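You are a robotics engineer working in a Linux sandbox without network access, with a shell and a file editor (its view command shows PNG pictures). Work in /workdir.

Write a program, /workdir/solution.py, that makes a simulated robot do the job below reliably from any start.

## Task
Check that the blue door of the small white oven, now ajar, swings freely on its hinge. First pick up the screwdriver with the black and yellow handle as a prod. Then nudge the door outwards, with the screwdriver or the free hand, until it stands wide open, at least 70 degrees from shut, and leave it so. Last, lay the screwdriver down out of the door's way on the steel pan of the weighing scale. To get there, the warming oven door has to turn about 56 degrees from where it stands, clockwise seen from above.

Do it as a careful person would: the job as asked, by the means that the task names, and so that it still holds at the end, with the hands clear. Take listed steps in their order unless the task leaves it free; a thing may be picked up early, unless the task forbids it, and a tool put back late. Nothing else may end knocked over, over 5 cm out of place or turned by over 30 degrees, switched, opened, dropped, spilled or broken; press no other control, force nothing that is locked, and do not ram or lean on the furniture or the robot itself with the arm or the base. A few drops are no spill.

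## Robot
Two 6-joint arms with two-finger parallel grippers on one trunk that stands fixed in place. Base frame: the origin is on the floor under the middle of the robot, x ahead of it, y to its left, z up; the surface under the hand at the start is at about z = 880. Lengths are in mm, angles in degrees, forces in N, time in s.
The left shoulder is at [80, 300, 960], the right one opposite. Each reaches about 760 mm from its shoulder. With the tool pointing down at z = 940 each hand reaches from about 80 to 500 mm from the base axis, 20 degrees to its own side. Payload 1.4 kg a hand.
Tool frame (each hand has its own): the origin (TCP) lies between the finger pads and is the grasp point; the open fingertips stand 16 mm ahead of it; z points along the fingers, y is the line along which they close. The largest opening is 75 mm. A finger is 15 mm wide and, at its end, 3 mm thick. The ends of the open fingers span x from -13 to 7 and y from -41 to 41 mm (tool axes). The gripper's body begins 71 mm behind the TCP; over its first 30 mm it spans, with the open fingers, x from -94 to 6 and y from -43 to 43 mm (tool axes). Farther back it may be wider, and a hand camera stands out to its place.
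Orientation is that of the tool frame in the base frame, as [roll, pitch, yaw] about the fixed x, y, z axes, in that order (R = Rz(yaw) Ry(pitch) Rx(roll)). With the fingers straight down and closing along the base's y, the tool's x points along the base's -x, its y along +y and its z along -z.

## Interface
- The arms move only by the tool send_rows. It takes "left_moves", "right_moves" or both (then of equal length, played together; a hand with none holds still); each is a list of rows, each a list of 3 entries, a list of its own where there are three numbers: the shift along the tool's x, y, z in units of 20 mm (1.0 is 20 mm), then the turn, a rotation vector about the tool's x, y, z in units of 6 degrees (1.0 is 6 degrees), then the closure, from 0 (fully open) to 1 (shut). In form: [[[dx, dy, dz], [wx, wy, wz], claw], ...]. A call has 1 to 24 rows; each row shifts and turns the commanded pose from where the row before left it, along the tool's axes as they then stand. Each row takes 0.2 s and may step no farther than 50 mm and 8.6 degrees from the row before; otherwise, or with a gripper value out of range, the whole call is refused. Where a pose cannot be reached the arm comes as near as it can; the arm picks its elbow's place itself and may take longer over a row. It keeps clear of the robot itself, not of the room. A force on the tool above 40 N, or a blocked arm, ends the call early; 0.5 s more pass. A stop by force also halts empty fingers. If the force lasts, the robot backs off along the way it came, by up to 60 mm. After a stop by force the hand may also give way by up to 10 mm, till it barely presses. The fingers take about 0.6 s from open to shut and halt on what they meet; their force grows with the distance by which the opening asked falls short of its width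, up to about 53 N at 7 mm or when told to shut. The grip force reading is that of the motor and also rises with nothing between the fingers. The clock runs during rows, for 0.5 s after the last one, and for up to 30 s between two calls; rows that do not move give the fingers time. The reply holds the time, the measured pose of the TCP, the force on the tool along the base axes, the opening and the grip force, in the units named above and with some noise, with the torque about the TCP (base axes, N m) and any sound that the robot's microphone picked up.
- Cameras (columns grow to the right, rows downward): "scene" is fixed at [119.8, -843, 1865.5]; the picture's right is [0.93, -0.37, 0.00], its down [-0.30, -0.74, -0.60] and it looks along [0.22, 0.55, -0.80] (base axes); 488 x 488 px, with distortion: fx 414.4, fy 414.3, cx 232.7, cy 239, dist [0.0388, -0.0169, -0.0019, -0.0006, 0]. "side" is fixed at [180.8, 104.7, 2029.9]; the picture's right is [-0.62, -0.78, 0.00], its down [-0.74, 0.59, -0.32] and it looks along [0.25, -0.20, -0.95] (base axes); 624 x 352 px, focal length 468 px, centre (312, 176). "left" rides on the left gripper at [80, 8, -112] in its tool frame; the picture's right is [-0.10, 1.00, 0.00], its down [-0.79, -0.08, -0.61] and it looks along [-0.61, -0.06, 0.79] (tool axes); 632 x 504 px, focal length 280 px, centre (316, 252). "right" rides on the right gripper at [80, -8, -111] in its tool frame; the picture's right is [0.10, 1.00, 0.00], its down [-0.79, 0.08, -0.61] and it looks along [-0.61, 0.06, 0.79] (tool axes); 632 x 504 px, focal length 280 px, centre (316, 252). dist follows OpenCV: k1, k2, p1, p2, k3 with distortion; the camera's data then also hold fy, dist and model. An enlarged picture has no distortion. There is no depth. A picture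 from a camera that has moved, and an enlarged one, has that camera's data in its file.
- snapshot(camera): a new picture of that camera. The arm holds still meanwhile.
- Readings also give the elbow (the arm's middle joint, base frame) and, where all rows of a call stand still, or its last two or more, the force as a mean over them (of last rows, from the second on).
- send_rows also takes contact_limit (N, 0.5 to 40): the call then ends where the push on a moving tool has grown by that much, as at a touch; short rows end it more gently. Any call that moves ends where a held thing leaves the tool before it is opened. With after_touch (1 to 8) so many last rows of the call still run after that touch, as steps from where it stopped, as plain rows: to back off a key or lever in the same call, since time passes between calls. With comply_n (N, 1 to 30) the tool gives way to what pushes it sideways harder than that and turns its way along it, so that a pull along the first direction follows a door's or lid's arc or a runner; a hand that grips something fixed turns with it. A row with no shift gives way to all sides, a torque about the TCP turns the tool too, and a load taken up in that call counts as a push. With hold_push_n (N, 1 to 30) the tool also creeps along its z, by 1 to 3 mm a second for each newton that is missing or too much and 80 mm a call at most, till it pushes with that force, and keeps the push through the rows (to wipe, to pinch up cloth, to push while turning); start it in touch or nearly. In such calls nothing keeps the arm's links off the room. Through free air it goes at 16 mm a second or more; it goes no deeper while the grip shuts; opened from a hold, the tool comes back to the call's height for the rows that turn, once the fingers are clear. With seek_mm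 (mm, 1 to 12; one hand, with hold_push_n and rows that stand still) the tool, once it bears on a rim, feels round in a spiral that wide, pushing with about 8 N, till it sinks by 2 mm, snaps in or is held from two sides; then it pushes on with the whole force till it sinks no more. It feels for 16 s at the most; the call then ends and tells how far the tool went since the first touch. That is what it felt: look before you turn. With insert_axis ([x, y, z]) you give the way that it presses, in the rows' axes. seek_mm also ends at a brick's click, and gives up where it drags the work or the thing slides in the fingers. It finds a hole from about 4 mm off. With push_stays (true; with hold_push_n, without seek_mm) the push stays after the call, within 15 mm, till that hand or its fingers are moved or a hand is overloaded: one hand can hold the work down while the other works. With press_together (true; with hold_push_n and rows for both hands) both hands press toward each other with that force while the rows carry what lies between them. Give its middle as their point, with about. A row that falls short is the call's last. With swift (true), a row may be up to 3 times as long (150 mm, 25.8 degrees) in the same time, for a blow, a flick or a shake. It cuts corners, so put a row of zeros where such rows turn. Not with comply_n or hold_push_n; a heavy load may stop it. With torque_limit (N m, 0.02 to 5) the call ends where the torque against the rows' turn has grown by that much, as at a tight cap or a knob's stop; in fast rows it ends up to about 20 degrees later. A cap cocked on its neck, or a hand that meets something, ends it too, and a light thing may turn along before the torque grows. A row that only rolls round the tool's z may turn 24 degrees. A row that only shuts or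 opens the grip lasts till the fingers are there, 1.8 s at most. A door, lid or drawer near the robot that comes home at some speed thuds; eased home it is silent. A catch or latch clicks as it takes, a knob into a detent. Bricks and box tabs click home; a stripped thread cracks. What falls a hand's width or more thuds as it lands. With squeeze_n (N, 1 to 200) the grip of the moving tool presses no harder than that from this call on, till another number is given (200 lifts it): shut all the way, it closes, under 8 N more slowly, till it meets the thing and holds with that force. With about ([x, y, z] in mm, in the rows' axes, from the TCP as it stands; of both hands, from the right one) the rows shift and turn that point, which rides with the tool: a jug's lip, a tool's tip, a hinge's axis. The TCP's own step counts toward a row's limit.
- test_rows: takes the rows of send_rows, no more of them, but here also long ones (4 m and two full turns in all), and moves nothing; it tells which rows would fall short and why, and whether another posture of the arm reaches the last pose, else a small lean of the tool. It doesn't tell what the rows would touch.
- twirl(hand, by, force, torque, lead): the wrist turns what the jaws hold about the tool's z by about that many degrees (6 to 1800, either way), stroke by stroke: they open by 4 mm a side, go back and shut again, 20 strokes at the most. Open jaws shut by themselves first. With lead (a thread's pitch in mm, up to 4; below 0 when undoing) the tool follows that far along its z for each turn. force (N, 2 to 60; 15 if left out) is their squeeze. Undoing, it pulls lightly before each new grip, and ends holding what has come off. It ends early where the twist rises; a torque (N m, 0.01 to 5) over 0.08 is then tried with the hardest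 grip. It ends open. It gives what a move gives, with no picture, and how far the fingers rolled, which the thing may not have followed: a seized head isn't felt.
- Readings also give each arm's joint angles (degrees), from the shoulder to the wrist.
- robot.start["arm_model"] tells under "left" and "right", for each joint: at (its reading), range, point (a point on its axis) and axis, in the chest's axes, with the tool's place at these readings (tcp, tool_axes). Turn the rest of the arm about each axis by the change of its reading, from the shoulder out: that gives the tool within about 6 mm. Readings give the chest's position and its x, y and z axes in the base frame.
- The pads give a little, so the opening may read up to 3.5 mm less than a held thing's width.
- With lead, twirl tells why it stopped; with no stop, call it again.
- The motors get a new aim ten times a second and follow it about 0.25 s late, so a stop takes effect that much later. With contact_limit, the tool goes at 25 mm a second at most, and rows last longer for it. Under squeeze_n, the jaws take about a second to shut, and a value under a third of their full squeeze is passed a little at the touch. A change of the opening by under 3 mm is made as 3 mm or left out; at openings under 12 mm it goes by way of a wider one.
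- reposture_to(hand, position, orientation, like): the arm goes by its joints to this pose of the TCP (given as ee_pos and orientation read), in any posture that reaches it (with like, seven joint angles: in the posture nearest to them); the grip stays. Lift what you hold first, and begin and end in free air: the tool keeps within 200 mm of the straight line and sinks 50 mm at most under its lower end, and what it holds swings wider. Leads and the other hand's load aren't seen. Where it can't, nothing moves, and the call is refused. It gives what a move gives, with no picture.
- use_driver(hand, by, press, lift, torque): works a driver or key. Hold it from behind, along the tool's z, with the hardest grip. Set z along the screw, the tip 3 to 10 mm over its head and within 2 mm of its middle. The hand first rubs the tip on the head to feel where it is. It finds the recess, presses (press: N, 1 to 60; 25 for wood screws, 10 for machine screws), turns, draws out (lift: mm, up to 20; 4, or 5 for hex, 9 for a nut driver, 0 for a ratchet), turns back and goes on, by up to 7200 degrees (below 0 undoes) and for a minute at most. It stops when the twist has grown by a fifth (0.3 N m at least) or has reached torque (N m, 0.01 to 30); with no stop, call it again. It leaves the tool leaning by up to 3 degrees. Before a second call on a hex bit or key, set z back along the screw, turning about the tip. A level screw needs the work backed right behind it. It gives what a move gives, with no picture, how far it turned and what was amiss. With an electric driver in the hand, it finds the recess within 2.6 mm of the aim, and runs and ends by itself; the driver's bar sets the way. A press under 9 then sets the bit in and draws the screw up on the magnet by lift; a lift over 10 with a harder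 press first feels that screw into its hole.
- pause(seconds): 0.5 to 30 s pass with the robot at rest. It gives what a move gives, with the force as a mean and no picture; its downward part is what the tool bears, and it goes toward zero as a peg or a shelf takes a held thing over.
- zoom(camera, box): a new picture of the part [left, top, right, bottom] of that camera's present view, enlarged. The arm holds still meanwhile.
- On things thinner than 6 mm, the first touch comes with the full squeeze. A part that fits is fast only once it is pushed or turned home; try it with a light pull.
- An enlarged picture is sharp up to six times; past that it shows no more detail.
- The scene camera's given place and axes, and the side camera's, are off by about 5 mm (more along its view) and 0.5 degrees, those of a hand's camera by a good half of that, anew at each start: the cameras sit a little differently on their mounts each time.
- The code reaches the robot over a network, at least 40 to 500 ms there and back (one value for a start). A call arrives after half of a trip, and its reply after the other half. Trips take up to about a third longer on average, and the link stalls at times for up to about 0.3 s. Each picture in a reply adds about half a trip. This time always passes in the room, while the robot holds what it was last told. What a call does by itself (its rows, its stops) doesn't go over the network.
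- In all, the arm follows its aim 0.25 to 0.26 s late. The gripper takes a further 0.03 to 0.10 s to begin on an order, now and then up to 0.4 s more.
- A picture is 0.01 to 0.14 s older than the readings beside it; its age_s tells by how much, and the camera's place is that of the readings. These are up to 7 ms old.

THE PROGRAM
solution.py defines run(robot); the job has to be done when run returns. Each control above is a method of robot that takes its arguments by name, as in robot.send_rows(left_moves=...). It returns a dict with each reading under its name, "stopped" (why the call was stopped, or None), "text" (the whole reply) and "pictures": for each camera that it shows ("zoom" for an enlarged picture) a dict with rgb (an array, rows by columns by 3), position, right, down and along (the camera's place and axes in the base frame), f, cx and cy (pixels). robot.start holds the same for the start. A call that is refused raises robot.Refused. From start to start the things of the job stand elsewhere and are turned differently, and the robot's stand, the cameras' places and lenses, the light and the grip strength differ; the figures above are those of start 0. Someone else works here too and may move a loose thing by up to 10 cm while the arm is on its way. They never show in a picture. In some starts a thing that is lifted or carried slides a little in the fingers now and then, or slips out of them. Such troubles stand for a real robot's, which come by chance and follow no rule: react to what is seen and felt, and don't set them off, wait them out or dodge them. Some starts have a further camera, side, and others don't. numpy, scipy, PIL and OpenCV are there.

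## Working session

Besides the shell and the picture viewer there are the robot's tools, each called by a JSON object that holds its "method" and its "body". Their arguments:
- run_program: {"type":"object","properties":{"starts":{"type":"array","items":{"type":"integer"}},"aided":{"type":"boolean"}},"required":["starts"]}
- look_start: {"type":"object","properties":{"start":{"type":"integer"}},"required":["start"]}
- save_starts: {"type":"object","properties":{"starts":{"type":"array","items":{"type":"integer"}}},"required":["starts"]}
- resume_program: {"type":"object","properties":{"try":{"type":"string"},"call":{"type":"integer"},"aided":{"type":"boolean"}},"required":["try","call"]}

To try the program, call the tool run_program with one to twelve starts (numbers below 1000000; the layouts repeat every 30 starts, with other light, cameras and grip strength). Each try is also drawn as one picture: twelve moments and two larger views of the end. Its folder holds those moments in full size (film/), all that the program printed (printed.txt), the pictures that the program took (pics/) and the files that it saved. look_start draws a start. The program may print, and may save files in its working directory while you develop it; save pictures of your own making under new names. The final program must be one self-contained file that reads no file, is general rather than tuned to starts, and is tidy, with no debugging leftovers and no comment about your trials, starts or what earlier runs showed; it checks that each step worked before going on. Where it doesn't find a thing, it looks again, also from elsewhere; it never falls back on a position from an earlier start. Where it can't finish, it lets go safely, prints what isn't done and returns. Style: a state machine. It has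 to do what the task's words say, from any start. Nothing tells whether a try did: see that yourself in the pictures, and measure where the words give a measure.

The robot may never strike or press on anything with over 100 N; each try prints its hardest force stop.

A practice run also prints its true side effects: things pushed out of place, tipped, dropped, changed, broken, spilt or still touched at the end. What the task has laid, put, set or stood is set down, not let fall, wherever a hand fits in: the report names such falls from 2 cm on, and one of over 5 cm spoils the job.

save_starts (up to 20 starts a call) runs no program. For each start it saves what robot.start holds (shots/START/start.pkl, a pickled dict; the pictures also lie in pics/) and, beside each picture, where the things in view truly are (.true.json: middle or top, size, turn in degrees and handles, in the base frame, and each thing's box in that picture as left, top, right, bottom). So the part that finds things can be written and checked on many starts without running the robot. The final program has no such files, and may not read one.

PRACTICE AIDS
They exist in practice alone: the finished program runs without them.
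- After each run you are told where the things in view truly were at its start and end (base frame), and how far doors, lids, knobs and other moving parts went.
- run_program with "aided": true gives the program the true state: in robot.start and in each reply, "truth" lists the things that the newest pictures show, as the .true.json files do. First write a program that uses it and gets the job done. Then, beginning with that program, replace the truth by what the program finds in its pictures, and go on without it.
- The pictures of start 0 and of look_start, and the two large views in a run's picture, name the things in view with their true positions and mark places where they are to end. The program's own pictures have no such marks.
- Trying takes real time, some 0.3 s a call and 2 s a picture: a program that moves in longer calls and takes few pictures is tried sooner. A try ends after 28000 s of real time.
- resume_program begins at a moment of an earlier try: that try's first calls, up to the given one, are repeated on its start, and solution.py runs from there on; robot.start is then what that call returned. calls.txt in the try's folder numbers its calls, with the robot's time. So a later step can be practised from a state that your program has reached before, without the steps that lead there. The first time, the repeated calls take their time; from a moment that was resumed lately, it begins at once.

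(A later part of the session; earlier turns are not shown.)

```bash
cd /workdir/dev; sed -n 561,1130p ../solution.py
```

```text
    """Positive where the picture is as blue as the door, zero where it may be the door in shade, else negative."""
    colour = view.colour - wood_colour(view)
    blueness = -(colour[..., 0] + colour[..., 2]) / 2
    blue = ramp(blueness, 0.27, 0.39)
    return (blue + np.maximum(blue, ramp(blueness, 0.1, 0.2) * ramp(-colour[..., 1], 0.4, 0.7)) - 1) * view.open


def door_scores(view, frames, evidence):
    """How much blue each of these door poses would explain, in door areas."""
    evidence = cv2.resize(evidence, None, fx=0.25, fy=0.25, interpolation=cv2.INTER_AREA)
    corners = door_box(frames).corners()
    area = DOOR_WIDTH * 270.0 * (view.focal[0] / 4 / view.depth(corners).mean()) ** 2
    mask, scores = np.zeros(evidence.shape, np.uint8), []
    for outline in np.round(((view.pixels(corners) + 0.5) / 4 - 0.5) * 16).astype(np.int32):
        mask[:] = 0
        cv2.fillConvexPoly(mask, cv2.convexHull(outline), 1, shift=4)
        scores.append(evidence[mask > 0].sum())
    return np.array(scores) / area


def find_oven(views):
    """The oven's frame, the door's angle, and a correction for each camera; None if not found."""
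    maps = [door_evidence(view) for view in views]

    def doors(poses):
        return Frame.level(*poses.T) @ Frame((-DOOR_WIDTH / 2, 0.0, 0.0), np.eye(3))

    def scores(poses):
        return sum(door_scores(view, doors(poses), evidence) for view, evidence in zip(views, maps))

    def shapes(p):
        return {**oven_boxes(Frame.level(*p[:3]), p[3]), "plate": PLATE}

    def camera(i):
        return lambda p: nudged(views[i].frame, views[i].frame.origin, p[4 + 6 * i:10 + 6 * i])

    def outline(p):
        return [box_edges(view, shapes, p, OVEN_LOOKS, camera(i)) for i, view in enumerate(views)]

    seeds = [view.on_level(middle, BENCH_Z + 160)[0] * (1, 1, 0) for view, evidence in zip(views, maps)
             for middle in blobs(cv2.erode(evidence, np.ones((3, 3))) > 0.3, 2)]
    if not seeds:
        return None
    poses = np.vstack([seed + grid(range(-160, 161, 40), range(-160, 161, 40), range(0, 180, 12)) for seed in seeds])
    fits = []
    for pose in peaks(poses, scores(poses), (70.0, 70.0, 20.0), 5):
        pose = climb(scores, pose, np.diag([15.0, 15.0, 5.0]))
        # A slab looks the same from both ends; the hinge is at the end that puts the robot before the oven.
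        door = min((doors(pose + (0, 0, flip)) for flip in (0, 180)),
                   key=lambda frame: door_frame(frame, -DOOR_AJAR).inward(np.zeros(3))[1])
        guess = np.r_[door.origin[:2], bearing(door.axes[:, 0]) + DOOR_AJAR, DOOR_AJAR, np.zeros(6 * len(views))]
        spread = np.r_[40.0, 40.0, 6.0, 3.0, np.tile(CAMERA_ERROR, len(views))]
        p, share, count = fit_edges(outline, guess, guess, spread, (12, 10, 7, 5, 3, 3))
        if share > 0.4 and scores(pose[None])[0] > 0.04:
            fits.append((share * share * count, p))
    if not fits:
        return None
    _, p = max(fits, key=lambda fit: fit[0])
    return Frame.level(*p[:3]), p[3], [camera(i)(p) @ view.frame.inverse() for i, view in enumerate(views)]


def find_door_angle(views, oven):
    """The door's angle from shut; None if the door does not show well enough."""
    def outline(p):
        return [box_edges(view, lambda q: oven_boxes(oven, q[0]), p, {"door": OVEN_LOOKS["door"]}) for view in views]

    fits = [fit_edges(outline, [guess], [guess], [4.0], (7, 4, 3)) for guess in range(0, 106, 5)]
    p, share, count = max(fits, key=lambda fit: fit[1] * fit[2] / (fit[2] + 20.0))
    return float(p[0]) if share > 0.6 and count >= 20 else None


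def scale_evidence(view, blocks):
    """Where the picture looks like the steel pan, like the dark key strip, and unlike the pan; from -1 to 1."""
    colour = view.colour - wood_colour(view)
    pan = ramp(-colour[..., 0], 0.08, 0.16) * ramp(colour[..., 1], -0.55, -0.3)
    strip = ramp(-(colour[..., 0] + colour[..., 2]) / 2, 0.2, 0.27) * ramp(-colour[..., 1], 0.15, 0.35)
    visible = view.open.copy()
    for box in blocks:
        cv2.fillConvexPoly(visible, cv2.convexHull(view.pixels(box.corners()).astype(np.int32)), 0.0)
    return [(2 * likeness - 1) * visible for likeness in (pan, strip, 1 - pan)]


def find_scale(views, oven, angle):
    """The frame of the scale, which stands somewhere on the bench beside the oven; None if not found."""
    blocks = oven_boxes(oven, angle)
    maps = [scale_evidence(view, blocks.values()) for view in views]
    parts = (grid(range(-120, 121, 48), range(-120, 121, 48), [PAN_Z]),
             grid(range(-130, 131, 26), (-155, -198), [BENCH_Z + 34]),
             np.vstack([grid((-165, 165), range(-180, 141, 64), [PAN_Z]), grid(range(-120, 121, 60), [165], [PAN_Z])]))

    def scores(poses):
        frames = oven @ Frame.level(*poses.T)
        return sum(view.sample(image, view.pixels(frames.outward(points))).mean(-1)
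                   for view, images in zip(views, maps) for image, points in zip(images, parts))

    def shapes(p):
        return {**scale_boxes(oven @ Frame.level(*p)), **blocks}

    def outline(p):
        return [box_edges(view, shapes, p, SCALE_LOOKS) for view in views]

    poses = grid(range(500, 1201, 28), range(-150, 301, 28), range(-180, 180, 12))
    fits = []
    for pose in peaks(poses, scores(poses), (40.0, 40.0, 15.0), 6):
        pose = climb(scores, pose, np.diag([8.0, 8.0, 3.0]))
        p, share, count = fit_edges(outline, pose, pose, (20.0, 20.0, 5.0), (12, 8, 5, 3, 3))
        if scores(p[None])[0] > 0.8 and share > 0.45 and count >= 30:
            fits.append((share + 0.2 * scores(p[None])[0], p))
    return oven @ Frame.level(*max(fits, key=lambda fit: fit[0])[1]) if fits else None


def facing(view, frames):
    """Poses of the screwdriver, each rolled so that its z axis is on the camera's side."""
    eye = frames.inward(view.frame.origin).reshape(frames.origin.shape)
    return frames @ Frame(np.zeros(3), turn(0, -bearing(eye[..., :0:-1])))


def squareness(view, frames, points, normals):
    """The cosine between each normal and the way to the camera; negative on the far side."""
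    return dot(unit(frames.inward(view.frame.origin) - points), normals)


def driver_colours(view):
    """How yellow and how black each pixel is."""
    colour = view.colour - wood_colour(view)
    yellow = ramp(colour[..., 0], 0.12, 0.28) * ramp(colour[..., 1], -1.3, -0.9) * ramp(-colour[..., 2], -0.3, -0.15)
    return yellow, ramp(-colour[..., 1], 0.2, 0.5) * (1 - yellow)


def driver_scores(view, frames, colours, blocks=()):
    """How well each pose of the screwdriver agrees with what the picture shows of it, up to about 1.3."""
    yellow, black = colours
    frames = facing(view, frames)

    def read(image, local):
        points = frames.outward(local)
        return view.sample(image, view.pixels(points)), view.shows(points, blocks)

    agreement, evidence = 0.0, 0.4
    for image, places in ((yellow, (-48, -43, -37)), (black, (-26, -13, 0, 13, 25)), (yellow, (36, 44, 52))):
        points, normals = handle_skin(*grid(places, (-45, 0, 45)).T)
        likeness, seen = read(image, points)
        weight = seen * np.clip(2.0 * squareness(view, frames, points, normals) - 0.1, 0.0, 1.0)
        agreement, evidence = agreement + (weight * (2 * likeness - 1)).mean(-1), evidence + weight.mean(-1)
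    points, normals = handle_skin(*grid((-38, -20, 0, 20, 42), (-90, 90)).T)
    spill = np.prod(read(yellow + 0.4 * black, points + 5.0 * normals), 0).mean(-1)
    (left, left_seen), (on, _), (right, right_seen) = (
        read(view.colour, grid(np.arange(COLLAR_END + 12, TIP, 9.0), [y], [0.0])) for y in (-8.0, 0.0, 8.0))
    ridge = np.sqrt(excess((on - left) * (on - right))) @ [1.0, 0.5, 0.0]
    shaft = (ramp(ridge, 0.02, 0.12) * left_seen * right_seen).mean(-1)
    on_and_past_blade = grid((BLADE + 3, BLADE + 8, TIP - 3, TIP + 5, TIP + 12), [0.0], [0.0])
    blade = np.prod(read(black, on_and_past_blade), 0) @ [1, 1, 1, -1, -1]
    return agreement / evidence - 0.5 * spill + 0.3 * shaft + 0.05 * blade


def driver_edges(view, frame_of, params, blocks=()):
    """Edges of the screwdriver: the handle's outline, its two colour borders, the shaft and the dark blade."""
    frame = facing(view, frame_of(params))
    yellow_look, black_look, steel_look = (0.7, 0.0, 0.0), (-0.3, -0.5, 0.0), (-0.5, -0.3, 0.0)
    parts = []

    places = np.r_[BUTT + 0.5, BUTT + 1.5, -49:-44, -42:46:5, 46:COLLAR_END]
    points, normals = handle_skin(*grid(places, range(-175, 176, 10)).T)
    front = (squareness(view, frame, points, normals) > 0).astype(np.uint8).reshape(len(places), -1)
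    rim = (front > cv2.erode(front, cv2.getStructuringElement(cv2.MORPH_CROSS, (3, 3)))).ravel()
    grip = (points[:, 0] > CAP_END) & (points[:, 0] < NECK)
    for where, look in ((rim & grip, black_look), (rim & ~grip, yellow_look)):
        parts.append((points[where], normals[where], look))

    for border, way in ((CAP_END, 1.0), (NECK, -1.0)):
        points, normals = handle_skin(*grid([border], range(-50, 51, 20)).T)
        points = points[squareness(view, frame, points, normals) > 0.15]
        parts.append((points, np.tile((way, 0.0, 0.0), (len(points), 1)), (0.7, 0.3, 0.0)))

    shaft, blade = np.arange(COLLAR_END + 10, BLADE - 5, 12), BLADE + np.array([4, 8, 12])
    for places, look in ((shaft, steel_look), (blade, black_look)):
        points = grid(places, (-SHAFT_RADIUS, SHAFT_RADIUS), [0.0])
        parts.append((points, np.sign(points) * (0, 1, 0), look))
    parts.append((grid([TIP], (-1, 0, 1), [0.0]), np.tile((1.0, 0.0, 0.0), (3, 1)), black_look))

    points, outside = (frame.outward(np.vstack([part[0] + step * part[1] for part in parts])) for step in (0.0, 1.0))
    looks = np.vstack([np.tile(part[2], (len(part[0]), 1)) for part in parts])
    seen = view.shows(points, blocks)
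    local = frame_of(params).inward(points[seen])
    return Edges(view, lambda p: view.pixels(frame_of(p).outward(local)),
                 unit(view.pixels(outside[seen]) - view.pixels(points[seen])), looks[seen])


def fit_driver(view, frame_of, guess, mean, spread, blocks=()):
    """Fits the screwdriver's pose frame_of(parameters) to one picture."""
    size = view.focal[0] / max(view.depth(frame_of(guess).origin), 60.0)
    reaches = [int(max(2, round(mm * size))) for mm in (6, 4, 3, 2)]
    return fit_edges(lambda p: [driver_edges(view, frame_of, p, blocks)], guess, mean, spread, reaches)


def find_driver(view, supports, blocks, doubt, expected=None):
    """The screwdriver resting on the supports, and how sure that is; None if it does not show.

    doubt gives how far (mm) its height and how far (degrees) its dip may be off in this camera.
    """
    colours = driver_colours(view)

    def frame_of(p):
        return driver_frame(*np.moveaxis(p, -1, 0))

    def scores(poses):
        return driver_scores(view, frame_of(poses), colours, blocks)

    # Each yellow patch may be either end of the handle, at any height at which it could rest.
    guesses = []
    z, yaw = grid(BENCH_Z + REST_HEIGHT + (PAN_Z - BENCH_Z) / 6 * np.arange(-2, 9), range(0, 360, 6)).T
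    for middle in blobs(colours[0] * view.open > 0.6, 14):
        for offset in (-40.0, 43.0):
            x, y, _ = (view.on_level(middle, z + 5.0) - offset * turn(2, yaw)[..., 0]).T
            height, dip = resting(supports, x, y, yaw)
            poses = np.column_stack([x, y, z + offset * np.sin(np.radians(dip)), yaw, dip])
            rests = np.abs(poses[:, 2] - height) < 1.5 * doubt[0] + 2.0
            if rests.any():
                rating = scores(poses[rests])
                guesses.append((rating.max(), poses[rests][np.argmax(rating)], height[rests][np.argmax(rating)]))
    guesses = sorted((guess for guess in guesses if guess[0] > -0.1), key=lambda guess: -guess[0])[:5]
    if expected:
        guesses.append((0.0, driver_pose(expected), expected.origin[2]))
    results = []
    for _, guess, height in guesses:
        steps = np.diag([4.0, 4.0, 0.0, 3.0, doubt[1]])
        steps[2, :3] = 1.5 * doubt[0] * unit(guess[:3] - view.frame.origin)
        pose = climb(scores, guess, steps)
        mean = np.r_[pose[:2], height, pose[3], guess[4]]
        pose, share, count = fit_driver(view, frame_of, pose, mean, (20.0, 20.0, doubt[0], 8.0, doubt[1]), blocks)
        score = float(scores(pose))
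        if score > 0.55 and share > 0.35 and count >= 50:
            results.append((frame_of(pose), score + 0.5 * share))
    return max(results, key=lambda item: item[1], default=None)


def find_load(view, tool, load):
    """Where the screwdriver sits in the hand, starting from where it is thought to be; None if it does not show."""
    axis = load.axes[:, 0]
    across = np.cross(axis, (0.0, 1.0, 0.0))
    colours = driver_colours(view)

    def in_hand(p):
        slide, sink, tilt, skew = np.moveaxis(p, -1, 0)[:4, ..., None]
        return Frame(slide * axis + sink * across, spin(skew * across) @ turn(1, tilt[..., 0])) @ load

    def seen(p):
        return tool @ in_hand(p).moved(p[..., 4:] * (0.0, 1.0, 0.0))

    def likeness(poses):
        return driver_scores(view, seen(poses), colours)

    def scores(poses):
        return likeness(poses) - 0.2 * np.log1p(squares(poses / (25.0, 10.0, 27.0, 22.0, 5.0)))

    poses = grid(range(-24, 25, 6), range(-20, 21, 4), range(-30, 31, 6), range(-12, 13, 6), [0])
    guesses = [climb(scores, pose, np.diag([4.0, 3.0, 4.0, 4.0, 2.5]))
               for pose in peaks(poses, scores(poses), (14.0, 7.0, 12.0, 20.0, 1.0), 8)]
    fits = [fit_driver(view, seen, guess, guess, (5.0, 4.0, 5.0, 4.0, 2.0)) for guess in [np.zeros(5)] + guesses]
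    fits = [fit for fit in fits if fit[1] > 0.35 and fit[1] + likeness(fit[0]) > 0.85 and fit[2] >= 12]
    return in_hand(max(fits, key=lambda fit: fit[1] + scores(fit[0]))[0]) if fits else None


# ------------------------------------------------------------------------------------- planning

SAFE_GAP, LEAST_GAP = 35.0, 6.0
JOINT_WEIGHTS = np.array([1.0, 1.0, 0.7, 0.6, 0.6, 0.4])
HOVER, LIFT, RELEASE = 65.0, 48.0, 24.0
HANDLE_PLACES, OTHER_PLACES = (-24, -14, -5, 4, 14, 40), (-34, 70, 90, 110, 130)
EASY_JOB, EASY_PROD, HARDEST_PROD = 12.0, 7.0, 30.0

Grip = namedtuple("Grip", "opening load")
Pick = namedtuple("Pick", "cost arm opening grip hover")
Spots = namedtuple("Spots", "poses costs")
EMPTY = Grip(FULL_OPENING, None)


class Room:
    """What one arm and its load have to keep clear of. What has not been seen yet counts as taken."""

    def __init__(self, oven, angle, scale, rods):
        self.oven, self.angle, self.scale = oven, angle, scale
        self.shapes = {"plate": PLATE, "mast": Rod(MAST[0, :3], MAST[-1, :3], MAST[0, 3])}
        self.shapes.update((f"rod {i}", rod) for i, rod in enumerate(rods))
        clutter = (BENCH_Z - 200, BENCH_Z + 130)
        if oven is None:
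            self.shapes["unseen"] = Box(BASE, (-2000, 2000), (-2000, 2000), (0, clutter[1] - 30))
            return
        self.shapes.update(oven_boxes(oven, angle), **oven_fittings(oven, angle), **bench_boxes(oven))
< truncated lines 290-294 >
...ox(scale, (-120, 900), (150, 600), clutter),
                               beside=Box(scale, (200, 900), (-270, 600), clutter))

    def gaps(self, arm, q, grip, touching=(), angle=None):
        """The free space round each sphere of the arm and its load.

        The fingers' ends and the load may come up to the shapes named in touching. The door may be
        given another angle for each posture.
        """
        links = arm.links(q)
        parts = arm.parts(links, grip.opening)
        if grip.load is not None:
            parts["load"] = (links[-1] @ grip.load).outward(DRIVER_SPHERES[:, :3]), DRIVER_SPHERES[:, 3]
        centres, radii = join(parts)
        names = np.repeat(list(parts), [len(part[1]) for part in parts.values()])
        shapes = dict(self.shapes)
        if angle is not None:
            shapes.update(oven_boxes(self.oven, angle), **oven_fittings(self.oven, angle))
        gaps = np.full(centres.shape[:-1], np.inf)
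        for name, shape in shapes.items():
            exempt = np.isin(names, ("fingers", "load")) * (name in touching)
            gaps = np.minimum(gaps, shape.distance(centres) + 1e3 * exempt)
        for rod, first in zip(arm.rods(links), ("wrist", "camera", "load")):
            if first in parts:
                beyond = np.argmax(names == first)
                gaps[..., beyond:] = np.minimum(gaps[..., beyond:], rod.distance(centres[..., beyond:, :]))
        return gaps - radii

    def faults(self, arm, q, grip, touching=(), angle=None):
        """What is wrong with each posture, as a list of numbers that are zero where all is well."""
        gaps = self.gaps(arm, q, grip, touching, angle)
        crowded = excess(SAFE_GAP - gaps) / SAFE_GAP + excess(12.0 - gaps) / 4.0
        strained = excess(12.0 - arm.leeway(q)) / 16.0 + excess(5.0 - arm.leeway(q))
        return np.concatenate([crowded, strained], -1)

    def drop_faults(self, arm, q, grip):
        """A load is carried low and over the free part of the bench."""
        _, y, z = np.moveaxis(self.oven.inward((arm.tool(q) @ grip.load).origin), -1, 0)
        return excess(np.stack([(BENCH_FRONT + 60.0 - y) / 50.0, (y + 40.0) / 150.0, (z - PAN_Z - 20.0) / 120.0], -1))


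def path_cost(path, faults, stiffness):
    return squares(faults(path)).sum(-1) + stiffness * squares(np.diff(path, axis=-2) * JOINT_WEIGHTS).sum(-1)


def resample(path, places):
    """The postures at these places along a path, where its own postures are at 0, 1, 2 and so on."""
    return np.column_stack([np.interp(places, np.arange(len(path)), joint) for joint in path.T])


def subdivide(path, times):
    return resample(path, np.linspace(0, len(path) - 1, times * (len(path) - 1) + 1))


def evenly_spaced(path):
    length = np.r_[0.0, np.cumsum(norm(np.diff(path, axis=0) * JOINT_WEIGHTS) + 1e-9)]
    return resample(path, np.interp(np.linspace(0.0, length[-1], len(path)), length, range(len(path))))


def refine(path, faults, stiffness, taut):
    """Bends a path in joint space until it is short and has few faults.

    A taut path keeps its ends and its even spacing, so that it cannot step over an obstacle.
    """
    count = len(path)
    steps = np.kron(np.diff(np.eye(count), axis=0), np.diag(JOINT_WEIGHTS))
    spring = stiffness * steps.T @ steps
    free = slice(6, -6) if taut else slice(None)
    cost, damping = path_cost(path, faults, stiffness), 0.003
    for _ in range(30):
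        values = faults(path + np.vstack([np.zeros(6), 0.05 * np.eye(6)])[:, None])
        slopes = np.moveaxis(values[1:] - values[0], 0, 1) / 0.05
        gradient = (spring @ path.ravel() + apply(slopes, values[0]).ravel())[free]
        if taut:
            slopes = np.dstack([slopes, 3.0 * unit(np.gradient(path, axis=0) * JOINT_WEIGHTS ** 2)])
        curvature = (spring + block_diag(*(slopes @ np.swapaxes(slopes, 1, 2))))[free, free]
        dampings = damping * np.array([0.2, 1.0, 5.0, 25.0, 125.0])
        trials = np.tile(path.ravel(), (len(dampings), 1))
        trials[:, free] -= [np.linalg.solve(curvature + d * np.eye(len(gradient)), gradient) for d in dampings]
        trials = np.array([evenly_spaced(trial) if taut else trial for trial in trials.reshape(-1, count, 6)])
        costs = path_cost(trials, faults, stiffness)
        best = np.argmin(costs)
        gain, damping = cost - costs[best], dampings[best]
        if gain > 0:
            path, cost = trials[best], costs[best]
        if gain < 0.002 * cost and (best < len(dampings) - 1 or damping > 10.0):
            break
    return path, cost


def plan_escape(room, arm, start, grip):
    """Short moves that free a crowded arm without bringing any part of it closer to anything."""
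    moves = RANDOM.normal(size=(400, 6)) * 8.0 * (RANDOM.random((400, 6)) < 0.4)
    path = [start]
    while len(path) < 5 and room.gaps(arm, path[-1], grip).min() < LEAST_GAP:
        q = path[-1] + moves[:, None] * np.array([0.0, 0.15, 0.4, 0.7, 1.0])[:, None]
        gaps = room.gaps(arm, q, grip)
        harmless = (gaps > np.minimum(gaps[:, :1], 12.0) - 0.5).all((1, 2))
        costs = squares(room.faults(arm, q[:, -1], grip)) + squares(moves / 30.0)
        path.append(q[np.argmin(np.where(harmless, costs, np.inf)), -1])


def plan_transit(room, arm, start, goal, grip):
    """Paths in joint space through free air, best first."""
    def faults(q):
        found = room.faults(arm, q, grip)
        return found if grip.load is None else np.concatenate([found, room.drop_faults(arm, q, grip)], -1)

    escape = plan_escape(room, arm, start, grip)
    start = escape[-1]
    count = int(np.clip(norm((goal - start) * JOINT_WEIGHTS) / 4.0, 10, 36))
    phase = np.linspace(0.0, np.pi, count)[:, None]
    detours = RANDOM.normal(size=(2, 150, 1, 6)) * np.linspace(0.0, 25.0, 150)[:, None, None] / JOINT_WEIGHTS
    seeds = np.linspace(start, goal, count) + np.sin(phase) * detours[0] + 0.4 * np.sin(2 * phase) * detours[1]
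    seeds = np.array([evenly_spaced(seed) for seed in seeds])
    stiffness = count / 1500.0
    order = np.argsort(path_cost(seeds, faults, stiffness))
    ends = np.array([start, goal])
    least_gap = np.minimum(LEAST_GAP, room.gaps(arm, ends, grip).min(0) - 3.0)
    least_leeway = np.minimum(2.0, arm.leeway(ends).min(0) - 0.5)
    for batch in np.split(order[:18], 3):
        for path, _ in sorted((refine(seeds[i], faults, stiffness, True) for i in batch), key=lambda result: result[1]):
            dense = subdivide(path, 5)
            if (room.gaps(arm, dense, grip) > least_gap).all() and (arm.leeway(dense) > least_leeway).all():
                yield np.vstack([escape, path[1:]])


def tip_at_door(room, arm, q, grip):
    """Where the blade is: the door angle at which it touches, its distance from the hinge, its height and its way."""
    driver = room.oven.inverse() @ arm.tool(q) @ grip.load
    tip = driver.origin + TIP * driver.axes[..., 0]
    radius = norm(tip[..., :2])
    angle = np.degrees(np.arcsin(DOOR_HALF_THICKNESS / np.maximum(radius, 50.0))) - bearing(tip)
    return angle, radius, tip[..., 2], apply(turn(2, angle), driver.axes[..., 0])


def plan_prod(room, arm, grip, guesses=2):
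    """A path on which the blade comes up to the door's inner face and pushes it open, with its cost.

    Up to so many first guesses are refined, until one of them gives an easy path.
    """
    angles = np.linspace(room.angle - 9.0, DOOR_AIM, 9)

    def faults(q, wanted=angles):
        angle, radius, height, way = tip_at_door(room, arm, q, grip)
        astray = [(angle - wanted) / 1.5, excess(np.abs(radius - 245.0) - 45.0) / 4.0, (radius - 270.0) / 150.0,
                  excess(BENCH_Z + 65.0 - height) / 4.0, excess(height - BENCH_Z - 250.0) / 4.0,
                  excess(0.8 + way[..., 1]) * 2.0 + excess(0.45 + way[..., 1]) * 10.0]
        crowded = room.faults(arm, q, grip, ("door", "handle"), np.maximum(angle, room.angle))
        return np.concatenate([np.stack(astray, -1), crowded, room.drop_faults(arm, q, grip)], -1)

    def serves(q):
        angle, radius, _, _ = tip_at_door(room, arm, q, grip)
        clear = room.gaps(arm, q, grip, ("door", "handle"), np.maximum(angle, room.angle)).min() > LEAST_GAP
        opens = angle[0] < room.angle - 4.0 and angle[-1] > DOOR_REQUIRED + 7.0 and radius.max() < DOOR_WIDTH - 25.0
        return clear and opens and arm.leeway(q).min() > 2.0

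    heading, dip, roll = grid(range(150, 241, 22), (-25, 0, 25), range(0, 360, 15)).T
    axes = (room.oven.axes @ turn(2, heading) @ turn(1, dip) @ turn(0, roll))[:, None]
    tips = door_frame(room.oven, angles).outward([[270.0, DOOR_HALF_THICKNESS, BENCH_Z + 110.0]])[:, 0]
    seeds = arm.solve(Frame(tips - TIP * axes[..., 0], axes) @ grip.load.inverse())
    seeds = seeds[np.argsort(squares(excess(-arm.leeway(seeds))).sum(-1), kind="stable")[:150]]
    seeds = np.clip(seeds, arm.low + 5.0, arm.high - 5.0)
    order = np.argsort(path_cost(seeds[:, ::4], lambda q: faults(q, angles[::4]), 0.0005))
    best, least = None, HARDEST_PROD
    for count, seed in enumerate(seeds[order[:guesses]]):
        if count > 1 and least < EASY_PROD:
            break
        path, cost = refine(seed, faults, 0.002, False)
        if cost < least and serves(subdivide(path, 3)):
            best, least = path, cost
    return best, np.inf if best is None else least


def approach(arm, low, high):
    """Postures on the straight ways between the tool poses low and high, and what the fingertips may touch there."""
    q = np.stack([arm.solve(low.moved(share * (high.origin - low.origin))) for share in (0.0, 0.4, 1.0)], -2)
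    return q, ("bench",) if (low.origin[..., 2] < PAN_Z - 10.0).any() else ("bench", "scale", "pan")


def approach_costs(room, arm, low, high, grip):
    """Costs of the straight ways between the tool poses low and high; infinite where there is none."""
    q, touching = approach(arm, low, high)
    costs = np.full(len(q), np.inf)
    able = np.flatnonzero(arm.leeway(q).min((1, 2)) > 4.0)
    clear = able[room.gaps(arm, q[able], grip, touching).min((1, 2), initial=np.inf) > 2.0]
    costs[clear] = squares(room.faults(arm, q[clear], grip, touching)).mean(-1)
    return costs


def grasp_poses(side, pitch, roll, twist, place, opening):
    """Tool poses in the frame of the lying screwdriver, with the fingertips just above what it lies on.

    The hand leans by pitch towards the butt and by roll to the side; side says which way round it
    is, and twist how far it is turned from square. Also returns how far the fingers reach down
    past the screwdriver's axis.
    """
    leaning = turn(2, twist) @ turn(0, roll)
    axes = leaning @ turn(1, 180.0 - pitch) @ turn(2, side)
    tips = Frame(np.zeros(3), axes).outward(grid((-13, 7), (-opening / 2 - 3, opening / 2 + 3), (16,)))
    raised = (2.0 - REST_HEIGHT - tips[..., 2].min(-1)) / np.cos(np.radians(roll))
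    bite = -dot(tips, leaning[..., None, :, 2]).min(-1) - raised
    return Frame(np.stack([place, 0 * place, 0 * place], -1) + raised[..., None] * leaning[..., 2], axes), bite


def retreat(tool):
    """The way back from a grasp: half along the fingers and half upwards."""
    return unit(UP - tool.axes[..., 2])


def backed_off(tool, distance):
    return tool.moved(distance * retreat(tool))


def bite_of(load):
    """How far the fingertips reach past the axis of the screwdriver that they hold."""
    axis = load.axes[:, 0]
    return dot(grid((-13, 7), [0], [16]) - load.origin, unit((0.0, 0.0, 1.0) - axis[2] * axis)).max()


def plan_draw(room, arm, driver, grip):
    """The shift along the bench that frees a screwdriver which would catch under the door; None if it lifts freely."""
    tool = driver @ grip.load.inverse()
    lifted = driver.outward(DRIVER_SPHERES[:, :3]) + LIFT * retreat(tool)
    if all((box.distance(lifted) > DRIVER_SPHERES[:, 3]).all() for box in oven_boxes(room.oven, room.angle).values()):
        return None
    length, heading = grid(range(20, 161, 20), range(-90, 91, 30)).T
    shifts = length[:, None] * turn(2, bearing(-driver.axes[:, 0]) + heading)[..., 0] + 8.0 * UP
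    drawn = tool.moved(shifts)
    costs = (approach_costs(room, arm, tool, drawn, Grip(grip.opening, None))
             + approach_costs(room, arm, drawn, backed_off(drawn, LIFT), grip)
             + squares(room.drop_faults(arm, arm.solve(drawn), grip)) + length / 12.0)
    return shifts[np.argmin(costs)] if np.isfinite(costs).any() else None


def sight_costs(arm, grasps, opening):
    """What it costs that the hand's camera would see the handle end-on, behind the fingers or not at all."""
    seen = (backed_off(grasps, HOVER / 2) @ arm.lens).inward(grid((0, 45), [0], [0]))
    down = seen[..., 1] / np.maximum(seen[..., 2], 1.0)
    lost = excess(-0.7 - down) + excess(down + 0.15) * (opening < 45.0)
    steepness = np.degrees(np.arccos(np.abs(unit((grasps @ arm.lens).origin)[..., 0])))
    return 4.0 * lost.sum(-1) + (excess(28.0 - steepness) / 10.0) ** 2 + excess(9.0 - steepness) * 10.0


def list_picks(room, arm, driver, tried, places, twists):
    """Ways to take the screwdriver at one of these places along it: the best for each side and pitch.

    Grasps like those that have been tried in vain cost more.
    """
    picks = {}
    for place, spare in grid(places, (30.0, 16.0)):
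        width = driver_width(place)
        choices = grid((0, 180), range(-50, 51, 10), (0, -7, 7, -14, 14, -21, 21, -30, 30), twists, [place])
        grasps, bite = grasp_poses(*choices.T, width + spare)
        choices, grasps, bite = (part[bite > 4.0] for part in (choices, grasps, bite))
        tools = driver @ grasps
        hovers = backed_off(tools, HOVER)
        costs = approach_costs(room, arm, tools, hovers, Grip(width + spare, None))
        costs += sight_costs(arm, grasps, width + spare)
        costs += ((13.5 - bite) / 4.5) ** 2 + (choices[:, 1] / 50.0) ** 2 + (choices[:, 3] / 8.0) ** 2
        costs += min(((place + 5.0) / 18.0) ** 2, 6.0) + (30.0 - spare) / 14.0
        for change in (load @ grasps for load in tried):
            costs += 2.0 / (1.0 + squares(change.origin / 20.0) + squares(spin_of(change.axes) / 15.0))
        for i in np.flatnonzero(np.isfinite(costs)):
            kind = tuple(choices[i, :2])
            if kind not in picks or costs[i] < picks[kind].cost:
                picks[kind] = Pick(costs[i], arm, width + spare, Grip(width, grasps[i].inverse()), hovers[i])
    return sorted(picks.values(), key=lambda pick: pick.cost)


def plan_laying(room, arm, grip, spots, now=None):
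    """The best way to lay the screwdriver at one of these spots, rolled as need be: the tool's pose and the cost."""
    tools = spots.poses[:, None] @ Frame(np.zeros(3), turn(0, np.arange(-45.0, 46.0, 15.0))) @ grip.load.inverse()
    q = arm.solve(tools)
    costs = spots.costs[:, None] + (tools.axes[..., 2, 1] / 0.35) ** 2
    if now is not None:
```

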